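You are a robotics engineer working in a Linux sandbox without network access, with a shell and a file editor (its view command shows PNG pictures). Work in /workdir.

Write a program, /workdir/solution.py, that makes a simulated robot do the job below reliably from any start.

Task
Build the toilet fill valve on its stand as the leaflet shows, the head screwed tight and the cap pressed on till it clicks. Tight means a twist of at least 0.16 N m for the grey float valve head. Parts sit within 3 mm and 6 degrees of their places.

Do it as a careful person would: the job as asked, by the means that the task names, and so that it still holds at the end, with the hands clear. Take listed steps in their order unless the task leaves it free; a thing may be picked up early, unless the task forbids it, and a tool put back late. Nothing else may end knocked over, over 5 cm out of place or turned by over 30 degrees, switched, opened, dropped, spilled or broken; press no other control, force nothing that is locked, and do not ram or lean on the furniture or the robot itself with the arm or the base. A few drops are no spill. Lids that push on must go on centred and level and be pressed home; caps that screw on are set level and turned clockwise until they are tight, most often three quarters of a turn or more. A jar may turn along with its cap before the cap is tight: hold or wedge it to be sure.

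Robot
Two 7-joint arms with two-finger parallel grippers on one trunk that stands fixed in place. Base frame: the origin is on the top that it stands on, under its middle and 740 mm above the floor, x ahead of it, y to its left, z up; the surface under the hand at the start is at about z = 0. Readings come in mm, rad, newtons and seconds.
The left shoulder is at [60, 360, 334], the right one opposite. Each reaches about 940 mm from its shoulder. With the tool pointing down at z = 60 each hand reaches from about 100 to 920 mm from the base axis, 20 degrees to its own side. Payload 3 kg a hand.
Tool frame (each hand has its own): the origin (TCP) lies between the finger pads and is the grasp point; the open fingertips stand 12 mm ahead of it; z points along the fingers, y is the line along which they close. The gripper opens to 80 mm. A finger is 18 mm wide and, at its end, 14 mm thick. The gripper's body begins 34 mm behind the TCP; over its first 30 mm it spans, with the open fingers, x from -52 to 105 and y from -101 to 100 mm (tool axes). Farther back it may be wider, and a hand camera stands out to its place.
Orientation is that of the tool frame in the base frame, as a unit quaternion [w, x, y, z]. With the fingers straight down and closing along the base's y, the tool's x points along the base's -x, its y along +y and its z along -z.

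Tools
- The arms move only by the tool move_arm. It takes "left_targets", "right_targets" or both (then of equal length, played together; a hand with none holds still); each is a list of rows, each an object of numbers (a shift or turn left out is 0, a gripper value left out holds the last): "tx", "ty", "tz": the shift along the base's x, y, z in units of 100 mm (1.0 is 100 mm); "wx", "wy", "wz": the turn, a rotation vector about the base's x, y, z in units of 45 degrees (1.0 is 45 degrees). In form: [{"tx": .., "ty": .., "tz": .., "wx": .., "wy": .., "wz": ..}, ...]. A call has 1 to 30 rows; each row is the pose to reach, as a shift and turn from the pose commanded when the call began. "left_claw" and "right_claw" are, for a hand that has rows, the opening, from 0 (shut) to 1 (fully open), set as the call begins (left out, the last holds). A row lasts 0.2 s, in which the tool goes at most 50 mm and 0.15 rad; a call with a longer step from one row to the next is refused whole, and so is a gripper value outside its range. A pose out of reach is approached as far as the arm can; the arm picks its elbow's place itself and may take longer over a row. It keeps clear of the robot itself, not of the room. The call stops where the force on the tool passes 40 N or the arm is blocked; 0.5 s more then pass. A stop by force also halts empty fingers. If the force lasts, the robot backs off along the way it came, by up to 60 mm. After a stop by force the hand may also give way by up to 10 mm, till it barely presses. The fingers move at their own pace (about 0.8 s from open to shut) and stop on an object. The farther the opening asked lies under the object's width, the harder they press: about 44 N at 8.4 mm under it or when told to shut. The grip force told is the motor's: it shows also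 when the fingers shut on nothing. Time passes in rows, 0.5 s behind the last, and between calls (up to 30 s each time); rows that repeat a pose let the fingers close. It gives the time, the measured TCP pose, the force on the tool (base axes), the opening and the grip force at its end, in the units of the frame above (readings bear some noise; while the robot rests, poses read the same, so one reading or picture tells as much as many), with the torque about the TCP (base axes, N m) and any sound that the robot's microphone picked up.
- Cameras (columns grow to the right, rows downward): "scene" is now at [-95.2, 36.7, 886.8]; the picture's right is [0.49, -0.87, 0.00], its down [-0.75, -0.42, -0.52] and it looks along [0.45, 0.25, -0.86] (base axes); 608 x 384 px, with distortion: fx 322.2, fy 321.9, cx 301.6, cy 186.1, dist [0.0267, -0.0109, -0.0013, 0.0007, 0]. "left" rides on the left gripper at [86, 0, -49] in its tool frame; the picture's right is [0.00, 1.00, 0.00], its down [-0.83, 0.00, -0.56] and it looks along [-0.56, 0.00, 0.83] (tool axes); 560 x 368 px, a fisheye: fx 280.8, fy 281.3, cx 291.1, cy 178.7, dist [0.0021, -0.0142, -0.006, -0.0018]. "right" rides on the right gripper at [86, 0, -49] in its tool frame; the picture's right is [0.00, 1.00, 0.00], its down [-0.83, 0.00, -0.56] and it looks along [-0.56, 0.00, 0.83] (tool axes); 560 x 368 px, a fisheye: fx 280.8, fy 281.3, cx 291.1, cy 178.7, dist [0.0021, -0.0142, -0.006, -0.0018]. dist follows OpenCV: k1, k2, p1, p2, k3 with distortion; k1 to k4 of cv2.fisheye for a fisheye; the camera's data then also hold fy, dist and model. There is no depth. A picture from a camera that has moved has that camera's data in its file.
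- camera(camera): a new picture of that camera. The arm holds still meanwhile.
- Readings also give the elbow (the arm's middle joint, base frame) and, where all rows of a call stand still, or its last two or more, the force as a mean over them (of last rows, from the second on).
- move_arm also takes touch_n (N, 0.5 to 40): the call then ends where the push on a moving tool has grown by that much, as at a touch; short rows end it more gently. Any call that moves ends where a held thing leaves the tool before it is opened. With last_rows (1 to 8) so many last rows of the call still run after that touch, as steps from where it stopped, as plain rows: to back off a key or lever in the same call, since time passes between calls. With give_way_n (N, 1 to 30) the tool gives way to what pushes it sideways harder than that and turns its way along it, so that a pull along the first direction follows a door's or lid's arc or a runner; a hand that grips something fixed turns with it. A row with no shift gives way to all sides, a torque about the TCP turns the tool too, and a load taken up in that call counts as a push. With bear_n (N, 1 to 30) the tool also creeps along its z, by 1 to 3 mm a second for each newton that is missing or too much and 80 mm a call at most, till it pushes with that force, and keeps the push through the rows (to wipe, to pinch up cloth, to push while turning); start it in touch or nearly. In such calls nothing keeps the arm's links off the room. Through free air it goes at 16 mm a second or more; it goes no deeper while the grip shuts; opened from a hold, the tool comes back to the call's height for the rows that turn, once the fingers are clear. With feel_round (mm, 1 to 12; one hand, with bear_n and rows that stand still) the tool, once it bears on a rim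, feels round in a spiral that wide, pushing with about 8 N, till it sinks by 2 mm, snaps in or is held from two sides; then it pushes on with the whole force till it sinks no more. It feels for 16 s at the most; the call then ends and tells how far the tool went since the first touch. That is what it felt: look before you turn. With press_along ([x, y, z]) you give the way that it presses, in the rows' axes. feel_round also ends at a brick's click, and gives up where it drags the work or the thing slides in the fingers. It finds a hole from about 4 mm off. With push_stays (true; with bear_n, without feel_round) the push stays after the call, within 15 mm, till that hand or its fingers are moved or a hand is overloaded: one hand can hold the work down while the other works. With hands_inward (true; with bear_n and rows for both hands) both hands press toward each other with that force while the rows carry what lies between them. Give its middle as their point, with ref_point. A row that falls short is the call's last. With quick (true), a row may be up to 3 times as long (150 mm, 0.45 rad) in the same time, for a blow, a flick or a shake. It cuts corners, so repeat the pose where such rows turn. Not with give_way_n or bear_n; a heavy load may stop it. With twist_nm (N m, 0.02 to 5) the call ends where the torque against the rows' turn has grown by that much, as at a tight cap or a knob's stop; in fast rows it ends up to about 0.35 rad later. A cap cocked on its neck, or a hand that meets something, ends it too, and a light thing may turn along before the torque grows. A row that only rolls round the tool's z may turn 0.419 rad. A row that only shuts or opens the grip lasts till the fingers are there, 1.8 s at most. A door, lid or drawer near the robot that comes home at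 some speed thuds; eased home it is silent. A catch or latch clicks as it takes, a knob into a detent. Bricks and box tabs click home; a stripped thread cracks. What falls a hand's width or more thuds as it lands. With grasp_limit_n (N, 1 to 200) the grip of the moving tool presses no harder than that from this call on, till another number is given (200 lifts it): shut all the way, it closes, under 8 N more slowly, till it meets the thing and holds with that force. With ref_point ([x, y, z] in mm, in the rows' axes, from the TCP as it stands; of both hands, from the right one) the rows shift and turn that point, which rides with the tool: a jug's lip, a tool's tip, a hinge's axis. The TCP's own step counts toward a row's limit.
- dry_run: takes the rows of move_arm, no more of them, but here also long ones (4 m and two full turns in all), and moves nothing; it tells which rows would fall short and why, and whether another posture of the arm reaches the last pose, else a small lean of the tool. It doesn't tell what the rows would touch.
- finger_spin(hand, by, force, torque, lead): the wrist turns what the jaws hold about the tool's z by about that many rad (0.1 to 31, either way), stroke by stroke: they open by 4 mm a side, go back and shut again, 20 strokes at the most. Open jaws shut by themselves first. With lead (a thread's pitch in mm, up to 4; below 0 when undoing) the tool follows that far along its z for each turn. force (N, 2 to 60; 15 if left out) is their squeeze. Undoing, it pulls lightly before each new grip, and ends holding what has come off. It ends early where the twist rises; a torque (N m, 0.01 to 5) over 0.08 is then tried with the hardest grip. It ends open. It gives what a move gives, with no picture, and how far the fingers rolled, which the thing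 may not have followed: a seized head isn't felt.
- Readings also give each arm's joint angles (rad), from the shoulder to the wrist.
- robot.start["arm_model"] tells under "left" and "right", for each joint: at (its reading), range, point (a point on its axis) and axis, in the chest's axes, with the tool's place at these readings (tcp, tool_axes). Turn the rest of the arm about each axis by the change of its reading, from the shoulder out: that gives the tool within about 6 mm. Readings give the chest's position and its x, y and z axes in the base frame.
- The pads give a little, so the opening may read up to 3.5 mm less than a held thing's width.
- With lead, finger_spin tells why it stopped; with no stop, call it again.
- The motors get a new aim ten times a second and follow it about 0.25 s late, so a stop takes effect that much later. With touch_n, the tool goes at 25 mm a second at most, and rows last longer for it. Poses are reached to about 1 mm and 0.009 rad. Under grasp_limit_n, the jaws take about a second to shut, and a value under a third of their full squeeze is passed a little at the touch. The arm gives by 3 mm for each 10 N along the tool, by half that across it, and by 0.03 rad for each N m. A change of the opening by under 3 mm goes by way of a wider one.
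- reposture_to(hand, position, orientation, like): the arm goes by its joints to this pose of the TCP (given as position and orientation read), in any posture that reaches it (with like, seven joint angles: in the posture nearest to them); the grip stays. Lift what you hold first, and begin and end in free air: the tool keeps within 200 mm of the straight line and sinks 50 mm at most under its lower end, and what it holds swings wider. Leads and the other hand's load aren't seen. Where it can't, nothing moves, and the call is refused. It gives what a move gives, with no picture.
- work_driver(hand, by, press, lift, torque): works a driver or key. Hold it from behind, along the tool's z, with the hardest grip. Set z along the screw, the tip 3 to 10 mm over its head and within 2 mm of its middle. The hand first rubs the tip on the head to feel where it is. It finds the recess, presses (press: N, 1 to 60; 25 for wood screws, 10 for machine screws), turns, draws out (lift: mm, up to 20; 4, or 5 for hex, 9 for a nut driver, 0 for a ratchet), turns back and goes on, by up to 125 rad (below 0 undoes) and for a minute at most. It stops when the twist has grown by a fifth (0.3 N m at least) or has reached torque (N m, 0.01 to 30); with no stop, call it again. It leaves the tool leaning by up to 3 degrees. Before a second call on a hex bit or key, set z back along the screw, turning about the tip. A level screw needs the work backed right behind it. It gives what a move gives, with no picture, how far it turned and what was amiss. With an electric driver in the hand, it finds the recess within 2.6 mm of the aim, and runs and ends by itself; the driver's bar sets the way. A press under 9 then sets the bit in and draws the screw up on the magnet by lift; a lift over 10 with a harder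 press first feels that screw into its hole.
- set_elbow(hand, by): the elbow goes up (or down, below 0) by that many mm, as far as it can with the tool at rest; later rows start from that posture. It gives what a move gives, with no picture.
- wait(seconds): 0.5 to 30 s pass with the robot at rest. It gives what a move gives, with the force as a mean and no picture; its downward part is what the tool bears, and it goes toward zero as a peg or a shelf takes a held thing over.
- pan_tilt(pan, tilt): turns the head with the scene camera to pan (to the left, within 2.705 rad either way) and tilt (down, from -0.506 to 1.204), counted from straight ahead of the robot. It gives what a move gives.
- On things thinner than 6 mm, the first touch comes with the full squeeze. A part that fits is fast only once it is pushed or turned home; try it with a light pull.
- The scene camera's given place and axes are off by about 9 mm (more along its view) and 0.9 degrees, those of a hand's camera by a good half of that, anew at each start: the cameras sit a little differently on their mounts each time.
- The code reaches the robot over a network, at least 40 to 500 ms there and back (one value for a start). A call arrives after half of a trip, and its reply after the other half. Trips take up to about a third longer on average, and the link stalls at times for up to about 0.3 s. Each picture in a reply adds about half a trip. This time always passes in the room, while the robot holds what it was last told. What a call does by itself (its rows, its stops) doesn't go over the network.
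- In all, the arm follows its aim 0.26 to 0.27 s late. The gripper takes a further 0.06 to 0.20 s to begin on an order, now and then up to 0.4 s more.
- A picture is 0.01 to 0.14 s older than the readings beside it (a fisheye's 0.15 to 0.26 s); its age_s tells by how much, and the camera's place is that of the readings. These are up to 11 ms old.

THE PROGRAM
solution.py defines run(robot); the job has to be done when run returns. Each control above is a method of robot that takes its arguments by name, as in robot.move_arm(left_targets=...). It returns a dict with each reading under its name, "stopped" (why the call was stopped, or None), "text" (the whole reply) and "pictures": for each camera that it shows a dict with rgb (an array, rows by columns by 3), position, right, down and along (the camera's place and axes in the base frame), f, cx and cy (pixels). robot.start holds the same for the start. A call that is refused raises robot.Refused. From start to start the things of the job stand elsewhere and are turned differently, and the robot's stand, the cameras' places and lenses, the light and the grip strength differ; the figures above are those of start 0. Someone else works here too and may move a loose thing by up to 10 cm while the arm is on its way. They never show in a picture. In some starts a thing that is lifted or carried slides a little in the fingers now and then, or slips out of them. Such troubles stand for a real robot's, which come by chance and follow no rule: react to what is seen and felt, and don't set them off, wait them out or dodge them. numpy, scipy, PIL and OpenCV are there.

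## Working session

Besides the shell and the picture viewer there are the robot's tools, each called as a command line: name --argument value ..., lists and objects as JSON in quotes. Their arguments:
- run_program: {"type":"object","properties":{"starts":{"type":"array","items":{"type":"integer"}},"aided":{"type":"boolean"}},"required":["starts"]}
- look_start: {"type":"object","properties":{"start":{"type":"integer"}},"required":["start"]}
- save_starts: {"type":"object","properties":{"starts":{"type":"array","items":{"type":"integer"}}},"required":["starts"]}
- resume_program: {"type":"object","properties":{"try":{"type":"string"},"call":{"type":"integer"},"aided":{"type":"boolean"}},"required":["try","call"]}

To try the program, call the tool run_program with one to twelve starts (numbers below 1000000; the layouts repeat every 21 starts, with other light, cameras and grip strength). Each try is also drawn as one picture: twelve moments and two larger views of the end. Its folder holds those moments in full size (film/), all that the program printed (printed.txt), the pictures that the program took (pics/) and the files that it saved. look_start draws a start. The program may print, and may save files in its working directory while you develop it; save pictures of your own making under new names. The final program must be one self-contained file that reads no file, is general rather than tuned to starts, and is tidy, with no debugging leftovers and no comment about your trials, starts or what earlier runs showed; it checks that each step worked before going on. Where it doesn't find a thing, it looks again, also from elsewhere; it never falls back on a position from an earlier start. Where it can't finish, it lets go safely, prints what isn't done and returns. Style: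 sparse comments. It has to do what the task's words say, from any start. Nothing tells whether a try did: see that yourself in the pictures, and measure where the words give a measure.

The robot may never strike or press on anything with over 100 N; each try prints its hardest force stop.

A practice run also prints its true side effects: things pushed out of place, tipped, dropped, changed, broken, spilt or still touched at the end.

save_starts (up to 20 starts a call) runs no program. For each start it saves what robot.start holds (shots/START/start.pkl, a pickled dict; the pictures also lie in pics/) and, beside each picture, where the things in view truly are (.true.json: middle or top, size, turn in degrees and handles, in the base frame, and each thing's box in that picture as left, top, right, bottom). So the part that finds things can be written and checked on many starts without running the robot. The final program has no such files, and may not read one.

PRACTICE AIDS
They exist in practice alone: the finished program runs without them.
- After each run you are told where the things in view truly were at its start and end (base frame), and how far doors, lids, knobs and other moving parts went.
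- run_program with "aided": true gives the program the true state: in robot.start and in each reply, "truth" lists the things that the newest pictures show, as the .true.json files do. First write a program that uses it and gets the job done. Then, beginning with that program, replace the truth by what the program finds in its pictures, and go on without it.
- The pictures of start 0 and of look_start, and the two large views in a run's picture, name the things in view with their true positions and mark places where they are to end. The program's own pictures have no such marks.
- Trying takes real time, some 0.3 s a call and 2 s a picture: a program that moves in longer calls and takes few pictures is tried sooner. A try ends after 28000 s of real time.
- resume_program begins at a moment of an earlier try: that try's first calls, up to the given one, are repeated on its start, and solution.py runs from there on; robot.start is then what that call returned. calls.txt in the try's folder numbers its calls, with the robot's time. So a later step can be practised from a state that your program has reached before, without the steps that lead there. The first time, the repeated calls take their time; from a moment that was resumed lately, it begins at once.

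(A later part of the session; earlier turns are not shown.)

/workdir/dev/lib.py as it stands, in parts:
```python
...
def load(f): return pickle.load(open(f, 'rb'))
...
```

run_program --starts '[247,268,243,244,245,246,248,249,250,251,252,253]'

```text
start 247: the program ran to its end; ended at 501 s after 293 calls; force stops 0; side effects: none; picture: runs/056_start247/film.png
truly, at the start (base frame, mm): yellow lock ring middle [201.0, 184.0, 7.0], turned -68.0 degrees; black float middle [377.0, 259.0, 22.0], turned -91.0 degrees; red diaphragm middle [286.0, 434.0, 10.0], turned -88.0 degrees; grey float valve head middle [372.0, 356.0, 19.0], turned -94.0 degrees; teal top cap middle [311.0, 516.0, 14.0], turned -61.0 degrees; fill valve leaflet middle [552.0, 331.0, 133.0], turned -97.0 degrees; mixer lever middle [249.0, -137.0, 128.0], turned -35.0 degrees; chrome dome middle [268.0, -110.0, 100.0], turned -35.0 degrees; mixer leaflet middle [547.0, -240.0, 133.0], turned -90.0 degrees
truly, at the end (base frame, mm): yellow lock ring middle [288.0, 180.0, 47.0], turned 34.0 degrees; black float middle [288.0, 180.0, 76.0], turned -96.0 degrees; grey float valve head middle [288.0, 180.0, 130.0], turned -116.0 degrees; teal top cap middle [288.0, 180.0, 155.0], turned -115.0 degrees; mixer lever middle [249.0, -137.0, 128.0], turned -35.0 degrees; chrome dome middle [268.0, -110.0, 100.0], turned -35.0 degrees; mixer leaflet middle [547.0, -240.0, 133.0], turned -90.0 degrees; new cartridge middle [357.0, -246.0, 33.0], turned -35.0 degrees; scrap tray middle [318.0, -365.0, 13.0], turned -90.0 degrees
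The fill valve is built.

start 268: the program ran to its end; ended at 472 s after 312 calls; force stops 0; side effects: none; picture: runs/056_start268/film.png
truly, at the start (base frame, mm): yellow lock ring middle [201.0, 184.0, 7.0], turned -68.0 degrees; black float middle [377.0, 259.0, 22.0], turned -91.0 degrees; red diaphragm middle [286.0, 434.0, 10.0], turned -88.0 degrees; grey float valve head middle [372.0, 356.0, 19.0], turned -94.0 degrees; teal top cap middle [311.0, 516.0, 14.0], turned -61.0 degrees; fill valve leaflet middle [552.0, 331.0, 133.0], turned -97.0 degrees; mixer lever middle [249.0, -137.0, 128.0], turned -35.0 degrees; mixer leaflet middle [547.0, -240.0, 133.0], turned -90.0 degrees; chrome dome middle [268.0, -110.0, 100.0], turned -35.0 degrees
truly, at the end (base frame, mm): yellow lock ring middle [288.0, 180.0, 47.0], turned -34.0 degrees; black float middle [288.0, 180.0, 76.0], turned -88.0 degrees; grey float valve head middle [288.0, 180.0, 130.0], turned -117.0 degrees; teal top cap middle [288.0, 180.0, 155.0], turned -115.0 degrees; mixer lever middle [249.0, -137.0, 128.0], turned -35.0 degrees; chrome dome middle [268.0, -110.0, 100.0], turned -35.0 degrees; mixer leaflet middle [547.0, -240.0, 133.0], turned -90.0 degrees; new cartridge middle [357.0, -246.0, 33.0], turned -35.0 degrees; scrap tray middle [318.0, -365.0, 13.0], turned -90.0 degrees
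Trouble: the lock ring is no longer where it was seen.
The fill valve is built.

start 243: the program ran to its end; ended at 439 s after 282 calls; force stops 0; side effects: none; picture: runs/056_start243/film.png
truly, at the start (base frame, mm): yellow lock ring middle [199.0, 221.0, 7.0], turned -117.0 degrees; black float middle [396.0, 253.0, 22.0], turned -125.0 degrees; red diaphragm middle [279.0, 298.0, 10.0], turned -96.0 degrees; grey float valve head middle [385.0, 415.0, 19.0], turned -79.0 degrees; teal top cap middle [236.0, 508.0, 14.0], turned -71.0 degrees; fill valve leaflet middle [562.0, 301.0, 133.0], turned -86.0 degrees; mixer leaflet middle [547.0, -240.0, 133.0], turned -90.0 degrees; mixer lever middle [249.0, -137.0, 128.0], turned -35.0 degrees; chrome dome middle [268.0, -110.0, 100.0], turned -35.0 degrees
truly, at the end (base frame, mm): yellow lock ring middle [288.0, 180.0, 47.0], turned -99.0 degrees; black float middle [288.0, 179.0, 76.0], turned -130.0 degrees; grey float valve head middle [288.0, 180.0, 130.0], turned -112.0 degrees; teal top cap middle [288.0, 180.0, 155.0], turned -134.0 degrees; mixer lever middle [249.0, -137.0, 128.0], turned -35.0 degrees; chrome dome middle [268.0, -110.0, 100.0], turned -35.0 degrees; mixer leaflet middle [547.0, -240.0, 133.0], turned -90.0 degrees; new cartridge middle [357.0, -246.0, 33.0], turned -35.0 degrees; scrap tray middle [318.0, -365.0, 13.0], turned -90.0 degrees
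The fill valve is built.

start 244: the program ran to its end; ended at 461 s after 284 calls; force stops 0; side effects: none; picture: runs/056_start244/film.png
truly, at the start (base frame, mm): yellow lock ring middle [371.0, 252.0, 7.0], turned -87.0 degrees; black float middle [377.0, 336.0, 22.0], turned -93.0 degrees; red diaphragm middle [308.0, 382.0, 10.0], turned -120.0 degrees; grey float valve head middle [380.0, 455.0, 19.0], turned -91.0 degrees; teal top cap middle [231.0, 359.0, 14.0], turned -76.0 degrees; mixer lever middle [249.0, -137.0, 128.0], turned -35.0 degrees; chrome dome middle [268.0, -110.0, 100.0], turned -35.0 degrees; fill valve leaflet middle [541.0, 336.0, 133.0], turned -92.0 degrees; mixer leaflet middle [547.0, -240.0, 133.0], turned -90.0 degrees
truly, at the end (base frame, mm): yellow lock ring middle [288.0, 180.0, 47.0], turned -75.0 degrees; black float middle [289.0, 180.0, 76.0], turned -113.0 degrees; grey float valve head middle [288.0, 180.0, 130.0], turned -130.0 degrees; teal top cap middle [288.0, 180.0, 155.0], turned -99.0 degrees; mixer lever middle [249.0, -137.0, 128.0], turned -35.0 degrees; chrome dome middle [268.0, -110.0, 100.0], turned -35.0 degrees; mixer leaflet middle [547.0, -240.0, 133.0], turned -90.0 degrees; new cartridge middle [357.0, -246.0, 33.0], turned -35.0 degrees; scrap tray middle [318.0, -365.0, 13.0], turned -90.0 degrees
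The fill valve is built.

start 245: the program ran to its end; ended at 763 s after 468 calls; force stops 0; side effects: none; picture: runs/056_start245/film.png
truly, at the start (base frame, mm): yellow lock ring middle [175.0, 280.0, 7.0], turned -109.0 degrees; black float middle [385.0, 295.0, 22.0], turned -71.0 degrees; red diaphragm middle [394.0, 362.0, 10.0], turned -85.0 degrees; grey float valve head middle [390.0, 436.0, 19.0], turned -99.0 degrees; teal top cap middle [297.0, 492.0, 14.0], turned -101.0 degrees; mixer lever middle [249.0, -137.0, 128.0], turned -35.0 degrees; chrome dome middle [268.0, -110.0, 100.0], turned -35.0 degrees; mixer leaflet middle [547.0, -240.0, 133.0], turned -90.0 degrees; fill valve leaflet middle [547.0, 360.0, 133.0], turned -90.0 degrees; new cartridge middle [357.0, -246.0, 33.0], turned -35.0 degrees
truly, at the end (base frame, mm): yellow lock ring middle [288.0, 180.0, 47.0], turned -124.0 degrees; black float middle [288.0, 180.0, 76.0], turned -89.0 degrees; grey float valve head middle [288.0, 180.0, 130.0], turned -139.0 degrees; teal top cap middle [288.0, 180.0, 155.0], turned -155.0 degrees; mixer lever middle [249.0, -137.0, 128.0], turned -35.0 degrees; chrome dome middle [268.0, -110.0, 100.0], turned -35.0 degrees; mixer leaflet middle [547.0, -240.0, 133.0], turned -90.0 degrees; new cartridge middle [357.0, -246.0, 33.0], turned -35.0 degrees; scrap tray middle [318.0, -365.0, 13.0], turned -90.0 degrees
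Trouble: the lock ring slipped out of the fingers.
Trouble: the lock ring slipped out of the fingers.
Trouble: the float slipped out of the fingers.
Trouble: the valve head slipped out of the fingers.
The fill valve is built.

start 246: the program ran to its end; ended at 428 s after 295 calls; force stops 0; side effects: none; picture: runs/056_start246/film.png
truly, at the start (base frame, mm): yellow lock ring middle [253.0, 296.0, 7.0], turned -88.0 degrees; black float middle [374.0, 298.0, 22.0], turned -90.0 degrees; red diaphragm middle [312.0, 280.0, 10.0], turned -84.0 degrees; grey float valve head middle [366.0, 381.0, 19.0], turned -69.0 degrees; teal top cap middle [217.0, 379.0, 14.0], turned -120.0 degrees; fill valve leaflet middle [535.0, 391.0, 133.0], turned -93.0 degrees; mixer lever middle [249.0, -137.0, 128.0], turned -35.0 degrees; chrome dome middle [268.0, -110.0, 100.0], turned -35.0 degrees
truly, at the end (base frame, mm): yellow lock ring middle [288.0, 180.0, 47.0], turned -124.0 degrees; black float middle [288.0, 180.0, 76.0], turned -86.0 degrees; grey float valve head middle [288.0, 180.0, 130.0], turned -96.0 degrees; teal top cap middle [288.0, 180.0, 155.0], turned -151.0 degrees; mixer lever middle [249.0, -137.0, 128.0], turned -35.0 degrees; chrome dome middle [268.0, -110.0, 100.0], turned -35.0 degrees; mixer leaflet middle [547.0, -240.0, 133.0], turned -90.0 degrees; new cartridge middle [357.0, -246.0, 33.0], turned -35.0 degrees; scrap tray middle [318.0, -365.0, 13.0], turned -90.0 degrees; fill valve leaflet middle [535.0, 391.0, 133.0], turned -93.0 degrees
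The fill valve is built.

start 248: the program ran to its end; ended at 410 s after 290 calls; force stops 0; side effects: none; picture: runs/056_start248/film.png
truly, at the start (base frame, mm): yellow lock ring middle [396.0, 191.0, 7.0], turned -68.0 degrees; black float middle [406.0, 314.0, 22.0], turned -105.0 degrees; red diaphragm middle [202.0, 311.0, 10.0], turned -55.0 degrees; grey float valve head middle [398.0, 431.0, 19.0], turned -92.0 degrees; teal top cap middle [261.0, 498.0, 14.0], turned -94.0 degrees; mixer leaflet middle [547.0, -240.0, 133.0], turned -90.0 degrees; fill valve leaflet middle [564.0, 311.0, 133.0], turned -91.0 degrees; mixer lever middle [249.0, -137.0, 128.0], turned -35.0 degrees; chrome dome middle [268.0, -110.0, 100.0], turned -35.0 degrees
truly, at the end (base frame, mm): yellow lock ring middle [288.0, 180.0, 47.0], turned -46.0 degrees; black float middle [288.0, 180.0, 76.0], turned -117.0 degrees; grey float valve head middle [288.0, 180.0, 130.0], turned -127.0 degrees; teal top cap middle [288.0, 180.0, 155.0], turned -154.0 degrees; mixer lever middle [249.0, -137.0, 128.0], turned -35.0 degrees; chrome dome middle [268.0, -110.0, 100.0], turned -35.0 degrees; mixer leaflet middle [547.0, -240.0, 133.0], turned -90.0 degrees; new cartridge middle [357.0, -246.0, 33.0], turned -35.0 degrees; scrap tray middle [318.0, -365.0, 13.0], turned -90.0 degrees
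The fill valve is built.

start 249: the program ran to its end; ended at 460 s after 285 calls; force stops 0; side effects: none; picture: runs/056_start249/film.png
truly, at the start (base frame, mm): yellow lock ring middle [195.0, 240.0, 7.0], turned -62.0 degrees; black float middle [370.0, 286.0, 22.0], turned -99.0 degrees; red diaphragm middle [269.0, 416.0, 10.0], turned -73.0 degrees; grey float valve head middle [371.0, 384.0, 19.0], turned -96.0 degrees; teal top cap middle [218.0, 516.0, 14.0], turned -81.0 degrees; mixer lever middle [249.0, -137.0, 128.0], turned -35.0 degrees; chrome dome middle [268.0, -110.0, 100.0], turned -35.0 degrees; fill valve leaflet middle [539.0, 378.0, 133.0], turned -88.0 degrees; mixer leaflet middle [547.0, -240.0, 133.0], turned -90.0 degrees
truly, at the end (base frame, mm): yellow lock ring middle [288.0, 180.0, 47.0], turned -35.0 degrees; black float middle [288.0, 181.0, 76.0], turned -107.0 degrees; grey float valve head middle [288.0, 180.0, 130.0], turned -125.0 degrees; teal top cap middle [288.0, 180.0, 155.0], turned -158.0 degrees; mixer lever middle [249.0, -137.0, 128.0], turned -35.0 degrees; chrome dome middle [268.0, -110.0, 100.0], turned -35.0 degrees; mixer leaflet middle [547.0, -240.0, 133.0], turned -90.0 degrees; new cartridge middle [357.0, -246.0, 33.0], turned -35.0 degrees; scrap tray middle [318.0, -365.0, 13.0], turned -90.0 degrees; fill valve leaflet middle [539.0, 378.0, 133.0], turned -88.0 degrees
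The fill valve is built.

start 250: the program ran to its end; ended at 422 s after 288 calls; force stops 0; side effects: none; picture: runs/056_start250/film.png
truly, at the start (base frame, mm): yellow lock ring middle [285.0, 312.0, 7.0], turned -116.0 degrees; black float middle [376.0, 296.0, 22.0], turned -103.0 degrees; red diaphragm middle [222.0, 333.0, 10.0], turned -107.0 degrees; grey float valve head middle [380.0, 385.0, 19.0], turned -104.0 degrees; teal top cap middle [341.0, 501.0, 14.0], turned -84.0 degrees; fill valve leaflet middle [541.0, 343.0, 133.0], turned -95.0 degrees; mixer lever middle [249.0, -137.0, 128.0], turned -35.0 degrees; chrome dome middle [268.0, -110.0, 100.0], turned -35.0 degrees; mixer leaflet middle [547.0, -240.0, 133.0], turned -90.0 degrees
truly, at the end (base frame, mm): yellow lock ring middle [288.0, 180.0, 47.0], turned -173.0 degrees; black float middle [288.0, 179.0, 76.0], turned -115.0 degrees; grey float valve head middle [288.0, 180.0, 130.0], turned -131.0 degrees; teal top cap middle [288.0, 180.0, 155.0], turned -135.0 degrees; mixer lever middle [249.0, -137.0, 128.0], turned -35.0 degrees; chrome dome middle [268.0, -110.0, 100.0], turned -35.0 degrees; mixer leaflet middle [547.0, -240.0, 133.0], turned -90.0 degrees; new cartridge middle [357.0, -246.0, 33.0], turned -35.0 degrees; scrap tray middle [318.0, -365.0, 13.0], turned -90.0 degrees
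The fill valve is built.

start 251: the program ran to its end; ended at 577 s after 395 calls; force stops 0; side effects: none; picture: runs/056_start251/film.png
truly, at the start (base frame, mm): yellow lock ring middle [214.0, 293.0, 7.0], turned -88.0 degrees; black float middle [367.0, 334.0, 22.0], turned -101.0 degrees; red diaphragm middle [267.0, 289.0, 10.0], turned -70.0 degrees; grey float valve head middle [386.0, 431.0, 19.0], turned -93.0 degrees; teal top cap middle [205.0, 498.0, 14.0], turned -90.0 degrees; fill valve leaflet middle [557.0, 335.0, 133.0], turned -82.0 degrees; mixer leaflet middle [547.0, -240.0, 133.0], turned -90.0 degrees; mixer lever middle [249.0, -137.0, 128.0], turned -35.0 degrees; chrome dome middle [268.0, -110.0, 100.0], turned -35.0 degrees
truly, at the end (base frame, mm): yellow lock ring middle [288.0, 180.0, 47.0], turned -124.0 degrees; black float middle [288.0, 180.0, 76.0], turned -119.0 degrees; grey float valve head middle [288.0, 180.0, 130.0], turned -124.0 degrees; teal top cap middle [288.0, 180.0, 155.0], turned -157.0 degrees; mixer lever middle [249.0, -137.0, 128.0], turned -35.0 degrees; chrome dome middle [268.0, -110.0, 100.0], turned -35.0 degrees; mixer leaflet middle [547.0, -240.0, 133.0], turned -90.0 degrees; new cartridge middle [357.0, -246.0, 33.0], turned -35.0 degrees; scrap tray middle [318.0, -365.0, 13.0], turned -90.0 degrees
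Trouble: the valve head slipped out of the fingers.
The fill valve is built.

start 252: the program ran to its end; ended at 400 s after 291 calls; force stops 0; side effects: none; picture: runs/056_start252/film.png
truly, at the start (base frame, mm): yellow lock ring middle [370.0, 202.0, 7.0], turned -88.0 degrees; black float middle [386.0, 328.0, 22.0], turned -78.0 degrees; red diaphragm middle [232.0, 364.0, 10.0], turned -82.0 degrees; grey float valve head middle [405.0, 415.0, 19.0], turned -89.0 degrees; teal top cap middle [396.0, 496.0, 14.0], turned -81.0 degrees; mixer lever middle [249.0, -137.0, 128.0], turned -35.0 degrees; chrome dome middle [268.0, -110.0, 100.0], turned -35.0 degrees; mixer leaflet middle [547.0, -240.0, 133.0], turned -90.0 degrees; fill valve leaflet middle [558.0, 307.0, 133.0], turned -89.0 degrees
truly, at the end (base frame, mm): yellow lock ring middle [288.0, 180.0, 47.0], turned -79.0 degrees; black float middle [288.0, 180.0, 76.0], turned -96.0 degrees; grey float valve head middle [288.0, 180.0, 130.0], turned -122.0 degrees; teal top cap middle [288.0, 180.0, 155.0], turned -127.0 degrees; mixer lever middle [249.0, -137.0, 128.0], turned -35.0 degrees; chrome dome middle [268.0, -110.0, 100.0], turned -35.0 degrees; mixer leaflet middle [547.0, -240.0, 133.0], turned -90.0 degrees; new cartridge middle [357.0, -246.0, 33.0], turned -35.0 degrees; scrap tray middle [318.0, -365.0, 13.0], turned -90.0 degrees
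The fill valve is built.

start 253: the program ran to its end; ended at 455 s after 314 calls; force stops 0; side effects: none; picture: runs/056_start253/film.png
truly, at the start (base frame, mm): yellow lock ring middle [278.0, 323.0, 7.0], turned -95.0 degrees; black float middle [406.0, 278.0, 22.0], turned -103.0 degrees; red diaphragm middle [204.0, 274.0, 10.0], turned -65.0 degrees; grey float valve head middle [383.0, 367.0, 19.0], turned -71.0 degrees; teal top cap middle [296.0, 497.0, 14.0], turned -51.0 degrees; fill valve leaflet middle [565.0, 338.0, 133.0], turned -94.0 degrees; mixer lever middle [249.0, -137.0, 128.0], turned -35.0 degrees; chrome dome middle [268.0, -110.0, 100.0], turned -35.0 degrees; mixer leaflet middle [547.0, -240.0, 133.0], turned -90.0 degrees; new cartridge middle [357.0, -246.0, 33.0], turned -35.0 degrees
truly, at the end (base frame, mm): yellow lock ring middle [288.0, 180.0, 47.0], turned -101.0 degrees; black float middle [288.0, 180.0, 76.0], turned -114.0 degrees; grey float valve head middle [288.0, 180.0, 130.0], turned -96.0 degrees; teal top cap middle [288.0, 180.0, 155.0], turned -104.0 degrees; mixer lever middle [249.0, -137.0, 128.0], turned -35.0 degrees; chrome dome middle [268.0, -110.0, 100.0], turned -35.0 degrees; mixer leaflet middle [547.0, -240.0, 133.0], turned -90.0 degrees; new cartridge middle [357.0, -246.0, 33.0], turned -35.0 degrees; scrap tray middle [318.0, -365.0, 13.0], turned -90.0 degrees
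The fill valve is built.
```

run_program --starts '[254,255,256,257,258,259,260,261,262,263]'

```text
start 254: the program ran to its end; ended at 803 s after 552 calls; force stops 0; side effects: none; picture: runs/057_start254/film.png
truly, at the start (base frame, mm): yellow lock ring middle [198.0, 171.0, 7.0], turned -50.0 degrees; black float middle [389.0, 333.0, 22.0], turned -84.0 degrees; red diaphragm middle [169.0, 263.0, 10.0], turned -81.0 degrees; grey float valve head middle [399.0, 427.0, 19.0], turned -95.0 degrees; teal top cap middle [336.0, 463.0, 14.0], turned -86.0 degrees; mixer lever middle [249.0, -137.0, 128.0], turned -35.0 degrees; chrome dome middle [268.0, -110.0, 100.0], turned -35.0 degrees; fill valve leaflet middle [546.0, 299.0, 133.0], turned -91.0 degrees; mixer leaflet middle [547.0, -240.0, 133.0], turned -90.0 degrees
truly, at the end (base frame, mm): yellow lock ring middle [288.0, 180.0, 47.0], turned -34.0 degrees; black float middle [288.0, 180.0, 76.0], turned -167.0 degrees; grey float valve head middle [288.0, 180.0, 130.0], turned -125.0 degrees; teal top cap middle [288.0, 180.0, 155.0], turned -135.0 degrees; mixer lever middle [249.0, -137.0, 128.0], turned -35.0 degrees; chrome dome middle [268.0, -110.0, 100.0], turned -35.0 degrees; mixer leaflet middle [547.0, -240.0, 133.0], turned -90.0 degrees; new cartridge middle [357.0, -246.0, 33.0], turned -35.0 degrees; scrap tray middle [318.0, -365.0, 13.0], turned -90.0 degrees
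Trouble: the lock ring is no longer where it was seen.
Trouble: the float slipped out of the fingers.
Trouble: the float is no longer where it was seen.
Trouble: the float slipped out of the fingers.
Trouble: the float slipped out of the fingers.
The fill valve is built.

start 255: the program ran to its end; ended at 474 s after 319 calls; force stops 0; side effects: none; picture: runs/057_start255/film.png
truly, at the start (base frame, mm): yellow lock ring middle [219.0, 321.0, 7.0], turned -74.0 degrees; black float middle [383.0, 217.0, 22.0], turned -101.0 degrees; red diaphragm middle [158.0, 271.0, 10.0], turned -90.0 degrees; grey float valve head middle [401.0, 330.0, 19.0], turned -106.0 degrees; teal top cap middle [360.0, 433.0, 14.0], turned -111.0 degrees; mixer leaflet middle [547.0, -240.0, 133.0], turned -90.0 degrees; fill valve leaflet middle [568.0, 282.0, 133.0], turned -87.0 degrees; mixer lever middle [249.0, -137.0, 128.0], turned -35.0 degrees; chrome dome middle [268.0, -110.0, 100.0], turned -35.0 degrees
truly, at the end (base frame, mm): yellow lock ring middle [288.0, 180.0, 47.0], turned -79.0 degrees; black float middle [288.0, 180.0, 76.0], turned -95.0 degrees; grey float valve head middle [288.0, 180.0, 130.0], turned -124.0 degrees; teal top cap middle [288.0, 180.0, 155.0], turned -148.0 degrees; mixer lever middle [249.0, -137.0, 128.0], turned -35.0 degrees; chrome dome middle [268.0, -110.0, 100.0], turned -35.0 degrees; mixer leaflet middle [547.0, -240.0, 133.0], turned -90.0 degrees; new cartridge middle [357.0, -246.0, 33.0], turned -35.0 degrees; scrap tray middle [318.0, -365.0, 13.0], turned -90.0 degrees
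The fill valve is built.

start 256: the program ran to its end; ended at 535 s after 327 calls; force stops 0; side effects: none; picture: runs/057_start256/film.png
truly, at the start (base frame, mm): yellow lock ring middle [200.0, 282.0, 7.0], turned -81.0 degrees; black float middle [371.0, 252.0, 22.0], turned -82.0 degrees; red diaphragm middle [403.0, 354.0, 10.0], turned -52.0 degrees; grey float valve head middle [396.0, 441.0, 19.0], turned -105.0 degrees; teal top cap middle [276.0, 512.0, 14.0], turned -118.0 degrees; mixer lever middle [249.0, -137.0, 128.0], turned -35.0 degrees; fill valve leaflet middle [559.0, 334.0, 133.0], turned -85.0 degrees; chrome dome middle [268.0, -110.0, 100.0], turned -35.0 degrees; mixer leaflet middle [547.0, -240.0, 133.0], turned -90.0 degrees
truly, at the end (base frame, mm): yellow lock ring middle [288.0, 180.0, 47.0], turned -123.0 degrees; black float middle [288.0, 180.0, 76.0], turned -101.0 degrees; grey float valve head middle [288.0, 180.0, 130.0], turned -142.0 degrees; teal top cap middle [288.0, 180.0, 155.0], turned -177.0 degrees; mixer lever middle [249.0, -137.0, 128.0], turned -35.0 degrees; chrome dome middle [268.0, -110.0, 100.0], turned -35.0 degrees; mixer leaflet middle [547.0, -240.0, 133.0], turned -90.0 degrees; new cartridge middle [357.0, -246.0, 33.0], turned -35.0 degrees; scrap tray middle [318.0, -365.0, 13.0], turned -90.0 degrees
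Trouble: the float is no longer where it was seen.
The fill valve is built.

start 257: the program ran to its end; ended at 437 s after 281 calls; force stops 0; side effects: none; picture: runs/057_start257/film.png
truly, at the start (base frame, mm): yellow lock ring middle [201.0, 288.0, 7.0], turned -118.0 degrees; black float middle [390.0, 279.0, 22.0], turned -107.0 degrees; red diaphragm middle [368.0, 356.0, 10.0], turned -63.0 degrees; grey float valve head middle [389.0, 418.0, 19.0], turned -91.0 degrees; teal top cap middle [338.0, 491.0, 14.0], turned -113.0 degrees; fill valve leaflet middle [551.0, 315.0, 133.0], turned -94.0 degrees; mixer leaflet middle [547.0, -240.0, 133.0], turned -90.0 degrees; mixer lever middle [249.0, -137.0, 128.0], turned -35.0 degrees; chrome dome middle [268.0, -110.0, 100.0], turned -35.0 degrees
truly, at the end (base frame, mm): yellow lock ring middle [288.0, 180.0, 47.0], turned -166.0 degrees; black float middle [288.0, 181.0, 76.0], turned -113.0 degrees; grey float valve head middle [288.0, 180.0, 130.0], turned -125.0 degrees; teal top cap middle [288.0, 180.0, 155.0], turned -159.0 degrees; mixer lever middle [249.0, -137.0, 128.0], turned -35.0 degrees; chrome dome middle [268.0, -110.0, 100.0], turned -35.0 degrees; mixer leaflet middle [547.0, -240.0, 133.0], turned -90.0 degrees; new cartridge middle [357.0, -246.0, 33.0], turned -35.0 degrees; scrap tray middle [318.0, -365.0, 13.0], turned -90.0 degrees
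The fill valve is built.

start 258: the program ran to its end; ended at 482 s after 313 calls; force stops 0; side effects: none; picture: runs/057_start258/film.png
truly, at the start (base frame, mm): yellow lock ring middle [302.0, 289.0, 7.0], turned -64.0 degrees; black float middle [386.0, 320.0, 22.0], turned -102.0 degrees; red diaphragm middle [192.0, 304.0, 10.0], turned -112.0 degrees; grey float valve head middle [398.0, 403.0, 19.0], turned -90.0 degrees; teal top cap middle [324.0, 483.0, 14.0], turned -110.0 degrees; fill valve leaflet middle [547.0, 383.0, 133.0], turned -86.0 degrees; mixer leaflet middle [547.0, -240.0, 133.0], turned -90.0 degrees; mixer lever middle [249.0, -137.0, 128.0], turned -35.0 degrees; chrome dome middle [268.0, -110.0, 100.0], turned -35.0 degrees
truly, at the end (base frame, mm): yellow lock ring middle [288.0, 180.0, 47.0], turned -159.0 degrees; black float middle [287.0, 180.0, 76.0], turned -148.0 degrees; grey float valve head middle [288.0, 180.0, 130.0], turned -123.0 degrees; teal top cap middle [288.0, 180.0, 155.0], turned -159.0 degrees; mixer lever middle [249.0, -137.0, 128.0], turned -35.0 degrees; chrome dome middle [268.0, -110.0, 100.0], turned -35.0 degrees; mixer leaflet middle [547.0, -240.0, 133.0], turned -90.0 degrees; new cartridge middle [357.0, -246.0, 33.0], turned -35.0 degrees; scrap tray middle [318.0, -365.0, 13.0], turned -90.0 degrees; fill valve leaflet middle [547.0, 383.0, 133.0], turned -86.0 degrees
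Trouble: the lock ring is no longer where it was seen.
The fill valve is built.

start 259: the program ran to its end; ended at 530 s after 333 calls; force stops 0; side effects: none; picture: runs/057_start259/film.png
truly, at the start (base frame, mm): yellow lock ring middle [191.0, 287.0, 7.0], turned -106.0 degrees; black float middle [400.0, 218.0, 22.0], turned -82.0 degrees; red diaphragm middle [388.0, 291.0, 10.0], turned -79.0 degrees; grey float valve head middle [403.0, 360.0, 19.0], turned -72.0 degrees; teal top cap middle [233.0, 428.0, 14.0], turned -81.0 degrees; fill valve leaflet middle [557.0, 278.0, 133.0], turned -89.0 degrees; mixer lever middle [249.0, -137.0, 128.0], turned -35.0 degrees; chrome dome middle [268.0, -110.0, 100.0], turned -35.0 degrees; mixer leaflet middle [547.0, -240.0, 133.0], turned -90.0 degrees
truly, at the end (base frame, mm): yellow lock ring middle [288.0, 180.0, 47.0], turned -140.0 degrees; black float middle [288.0, 179.0, 76.0], turned -83.0 degrees; grey float valve head middle [288.0, 180.0, 130.0], turned -100.0 degrees; teal top cap middle [288.0, 180.0, 155.0], turned -126.0 degrees; mixer lever middle [249.0, -137.0, 128.0], turned -35.0 degrees; chrome dome middle [268.0, -110.0, 100.0], turned -35.0 degrees; mixer leaflet middle [547.0, -240.0, 133.0], turned -90.0 degrees; new cartridge middle [357.0, -246.0, 33.0], turned -35.0 degrees; scrap tray middle [318.0, -365.0, 13.0], turned -90.0 degrees
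Trouble: the valve head slipped out of the fingers.
The fill valve is built.

start 260: the program ran to its end; ended at 583 s after 314 calls; force stops 0; side effects: none; picture: runs/057_start260/film.png
truly, at the start (base frame, mm): yellow lock ring middle [302.0, 297.0, 7.0], turned -57.0 degrees; black float middle [393.0, 220.0, 22.0], turned -92.0 degrees; red diaphragm middle [250.0, 359.0, 10.0], turned -91.0 degrees; grey float valve head middle [380.0, 384.0, 19.0], turned -72.0 degrees; teal top cap middle [378.0, 509.0, 14.0], turned -107.0 degrees; mixer lever middle [249.0, -137.0, 128.0], turned -35.0 degrees; chrome dome middle [268.0, -110.0, 100.0], turned -35.0 degrees; fill valve leaflet middle [559.0, 379.0, 133.0], turned -85.0 degrees; mixer leaflet middle [547.0, -240.0, 133.0], turned -90.0 degrees
truly, at the end (base frame, mm): yellow lock ring middle [288.0, 180.0, 47.0], turned -102.0 degrees; black float middle [288.0, 181.0, 76.0], turned -82.0 degrees; grey float valve head middle [288.0, 180.0, 130.0], turned -100.0 degrees; teal top cap middle [288.0, 180.0, 155.0], turned -157.0 degrees; mixer lever middle [249.0, -137.0, 128.0], turned -35.0 degrees; chrome dome middle [268.0, -110.0, 100.0], turned -35.0 degrees; mixer leaflet middle [547.0, -240.0, 133.0], turned -90.0 degrees; new cartridge middle [357.0, -246.0, 33.0], turned -35.0 degrees; scrap tray middle [318.0, -365.0, 13.0], turned -90.0 degrees; fill valve leaflet middle [559.0, 379.0, 133.0], turned -85.0 degrees
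Trouble: the float is no longer where it was seen.
The fill valve is built.

start 261: the program ran to its end; ended at 520 s after 338 calls; force stops 0; side effects: none; picture: runs/057_start261/film.png
truly, at the start (base frame, mm): yellow lock ring middle [403.0, 206.0, 7.0], turned -71.0 degrees; black float middle [371.0, 283.0, 22.0], turned -69.0 degrees; red diaphragm middle [184.0, 255.0, 10.0], turned -123.0 degrees; grey float valve head middle [406.0, 392.0, 19.0], turned -85.0 degrees; teal top cap middle [398.0, 504.0, 14.0], turned -75.0 degrees; fill valve leaflet middle [561.0, 285.0, 133.0], turned -86.0 degrees; mixer lever middle [249.0, -137.0, 128.0], turned -35.0 degrees; chrome dome middle [268.0, -110.0, 100.0], turned -35.0 degrees; mixer leaflet middle [547.0, -240.0, 133.0], turned -90.0 degrees
truly, at the end (base frame, mm): yellow lock ring middle [288.0, 180.0, 47.0], turned -77.0 degrees; black float middle [288.0, 180.0, 76.0], turned -78.0 degrees; grey float valve head middle [288.0, 180.0, 130.0], turned -114.0 degrees; teal top cap middle [288.0, 180.0, 155.0], turned -115.0 degrees; mixer lever middle [249.0, -137.0, 128.0], turned -35.0 degrees; chrome dome middle [268.0, -110.0, 100.0], turned -35.0 degrees; mixer leaflet middle [547.0, -240.0, 133.0], turned -90.0 degrees; new cartridge middle [357.0, -246.0, 33.0], turned -35.0 degrees; scrap tray middle [318.0, -365.0, 13.0], turned -90.0 degrees
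The fill valve is built.

start 262: the program ran to its end; ended at 470 s after 314 calls; force stops 0; side effects: none; picture: runs/057_start262/film.png
truly, at the start (base frame, mm): yellow lock ring middle [226.0, 291.0, 7.0], turned -117.0 degrees; black float middle [389.0, 243.0, 22.0], turned -57.0 degrees; red diaphragm middle [227.0, 366.0, 10.0], turned -58.0 degrees; grey float valve head middle [398.0, 362.0, 19.0], turned -57.0 degrees; teal top cap middle [299.0, 450.0, 14.0], turned -82.0 degrees; mixer lever middle [249.0, -137.0, 128.0], turned -35.0 degrees; chrome dome middle [268.0, -110.0, 100.0], turned -35.0 degrees; fill valve leaflet middle [558.0, 350.0, 133.0], turned -91.0 degrees; mixer leaflet middle [547.0, -240.0, 133.0], turned -90.0 degrees
truly, at the end (base frame, mm): yellow lock ring middle [288.0, 180.0, 47.0], turned -163.0 degrees; black float middle [288.0, 181.0, 76.0], turned -114.0 degrees; grey float valve head middle [288.0, 180.0, 130.0], turned -79.0 degrees; teal top cap middle [288.0, 180.0, 155.0], turned -127.0 degrees; mixer lever middle [249.0, -137.0, 128.0], turned -35.0 degrees; chrome dome middle [268.0, -110.0, 100.0], turned -35.0 degrees; mixer leaflet middle [547.0, -240.0, 133.0], turned -90.0 degrees; new cartridge middle [357.0, -246.0, 33.0], turned -35.0 degrees; scrap tray middle [318.0, -365.0, 13.0], turned -90.0 degrees
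Trouble: the float is no longer where it was seen.
The fill valve is built.

start 263: the program ran to its end; ended at 441 s after 277 calls; force stops 0; side effects: none; picture: runs/057_start263/film.png
truly, at the start (base frame, mm): yellow lock ring middle [300.0, 288.0, 7.0], turned -62.0 degrees; black float middle [427.0, 333.0, 22.0], turned -108.0 degrees; red diaphragm middle [227.0, 320.0, 10.0], turned -81.0 degrees; grey float valve head middle [427.0, 437.0, 19.0], turned -72.0 degrees; teal top cap middle [239.0, 510.0, 14.0], turned -87.0 degrees; fill valve leaflet middle [582.0, 344.0, 133.0], turned -90.0 degrees; mixer lever middle [249.0, -137.0, 128.0], turned -35.0 degrees; chrome dome middle [268.0, -110.0, 100.0], turned -35.0 degrees
truly, at the end (base frame, mm): yellow lock ring middle [288.0, 180.0, 47.0], turned -124.0 degrees; black float middle [288.0, 179.0, 76.0], turned -127.0 degrees; grey float valve head middle [288.0, 180.0, 130.0], turned -106.0 degrees; teal top cap middle [288.0, 180.0, 155.0], turned -150.0 degrees; mixer lever middle [249.0, -137.0, 128.0], turned -35.0 degrees; chrome dome middle [268.0, -110.0, 100.0], turned -35.0 degrees; mixer leaflet middle [547.0, -240.0, 133.0], turned -90.0 degrees; new cartridge middle [357.0, -246.0, 33.0], turned -35.0 degrees; scrap tray middle [318.0, -365.0, 13.0], turned -90.0 degrees
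The fill valve is built.
```

```bash
cd /workdir && python3 - <<'E'
from PIL import Image, ImageDraw
import glob, json, numpy as np
runs=sorted(glob.glob('runs/056_*')+glob.glob('runs/057_*'),key=lambda r:r[-3:])
W,H=130,190
s=Image.new('RGB',(W*11,H*4))
for k,r in enumerate(runs):
    pics=sorted(glob.glob(r+'/pics/*_left.png'))
    ins=[]
    for f in pics:
        d=json.load(open(f[:-3]+'json')); p=np.array(d['position'])
        if abs(np.hypot(*(p[:2]-[288,180]))-86)<12 and 235<p[2]<262 and abs(d['along'][2]+0.83)<0.03: ins.append((f,d))
    def crop(f,d):
        A=np.array([d['right'],d['down'],d['along']]); q=A@(np.array([288,180,130])-d['position']); r_=np.hypot(*q[:2]); u=q[:2]/r_*np.arctan2(r_,q[2])*d['f']+[d['cx'],d['cy']]
        im=Image.open(f).convert('RGB').crop((int(u[0]-75),int(u[1]-125),int(u[0]+75),int(u[1]+94))).resize((W,H))
        return im
    def red(im):
        a=np.array(im).astype(int); return ((a[...,0]>1.8*a[...,1])&(a[...,0]>50))[90:,30:100].mean()
    crops=[crop(*x) for x in ins]
    dia=[c for c in crops[:-2] if red(c)>0.08][-1]
    for j,im in enumerate((dia,crops[-1])):
        ImageDraw.Draw(im).text((3,3),r[-3:],fill=(255,255,0)); s.paste(im,((k%11)*W,(k//11*2+j)*H))
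s.save('/tmp/ends.png')
E
cmp solution.py dev/final_v3.py && cmp solution.py runs/057_start263/solution.py && echo same; grep -nE "open\(|truth|pickle|DBG|log\('|start [0-9]" solution.py
```

```text
same
```

View /tmp/ends.png

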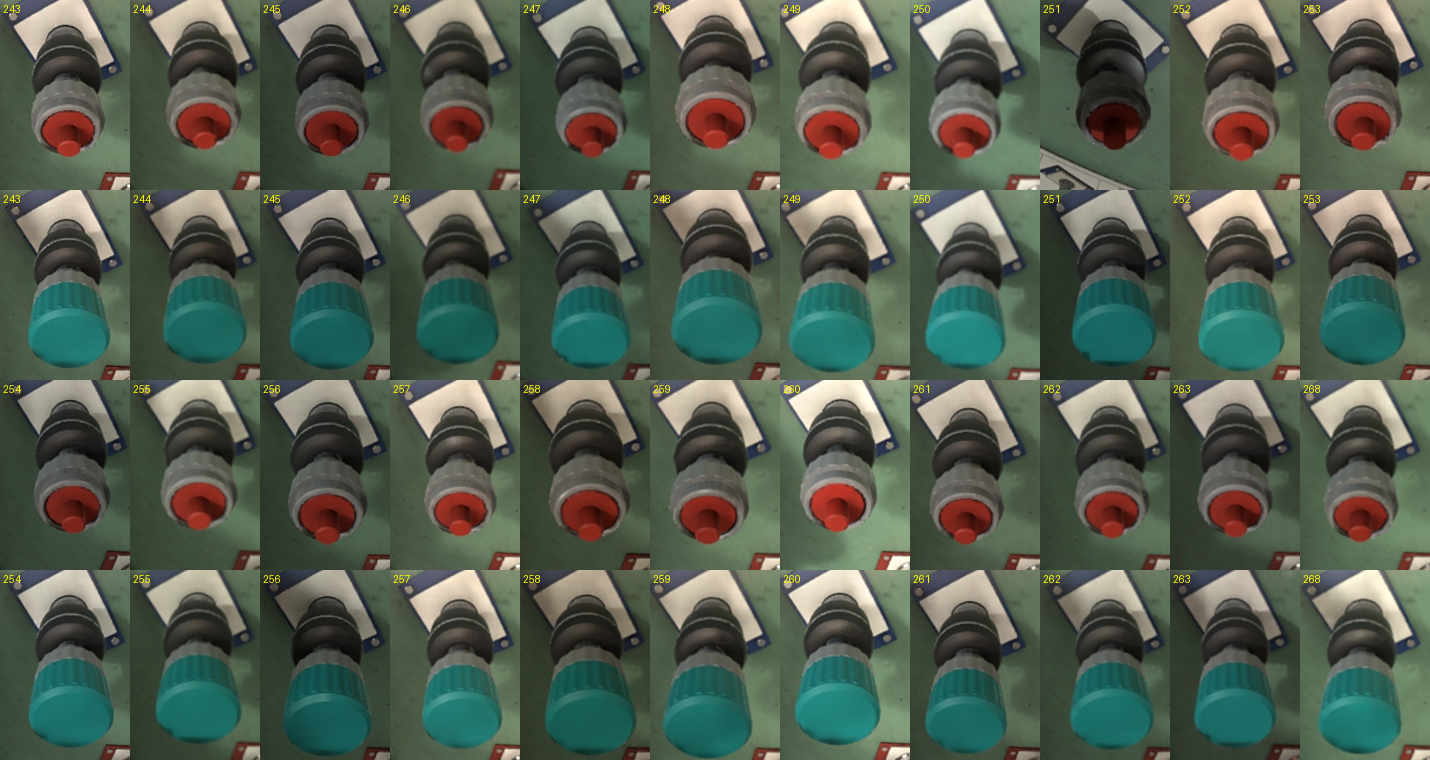

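View /workdir/runs/057_start254/film.png

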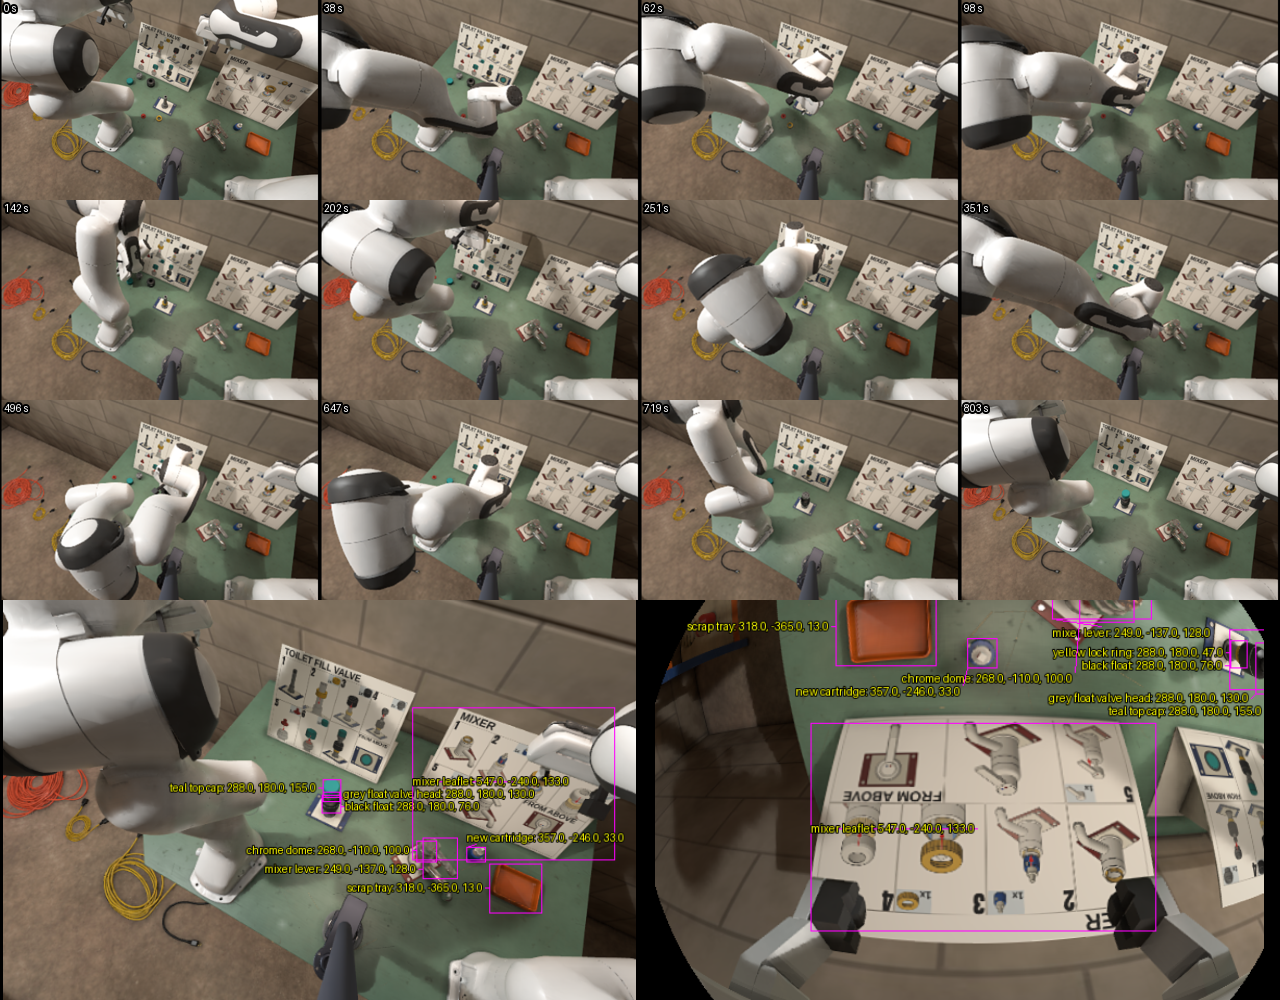

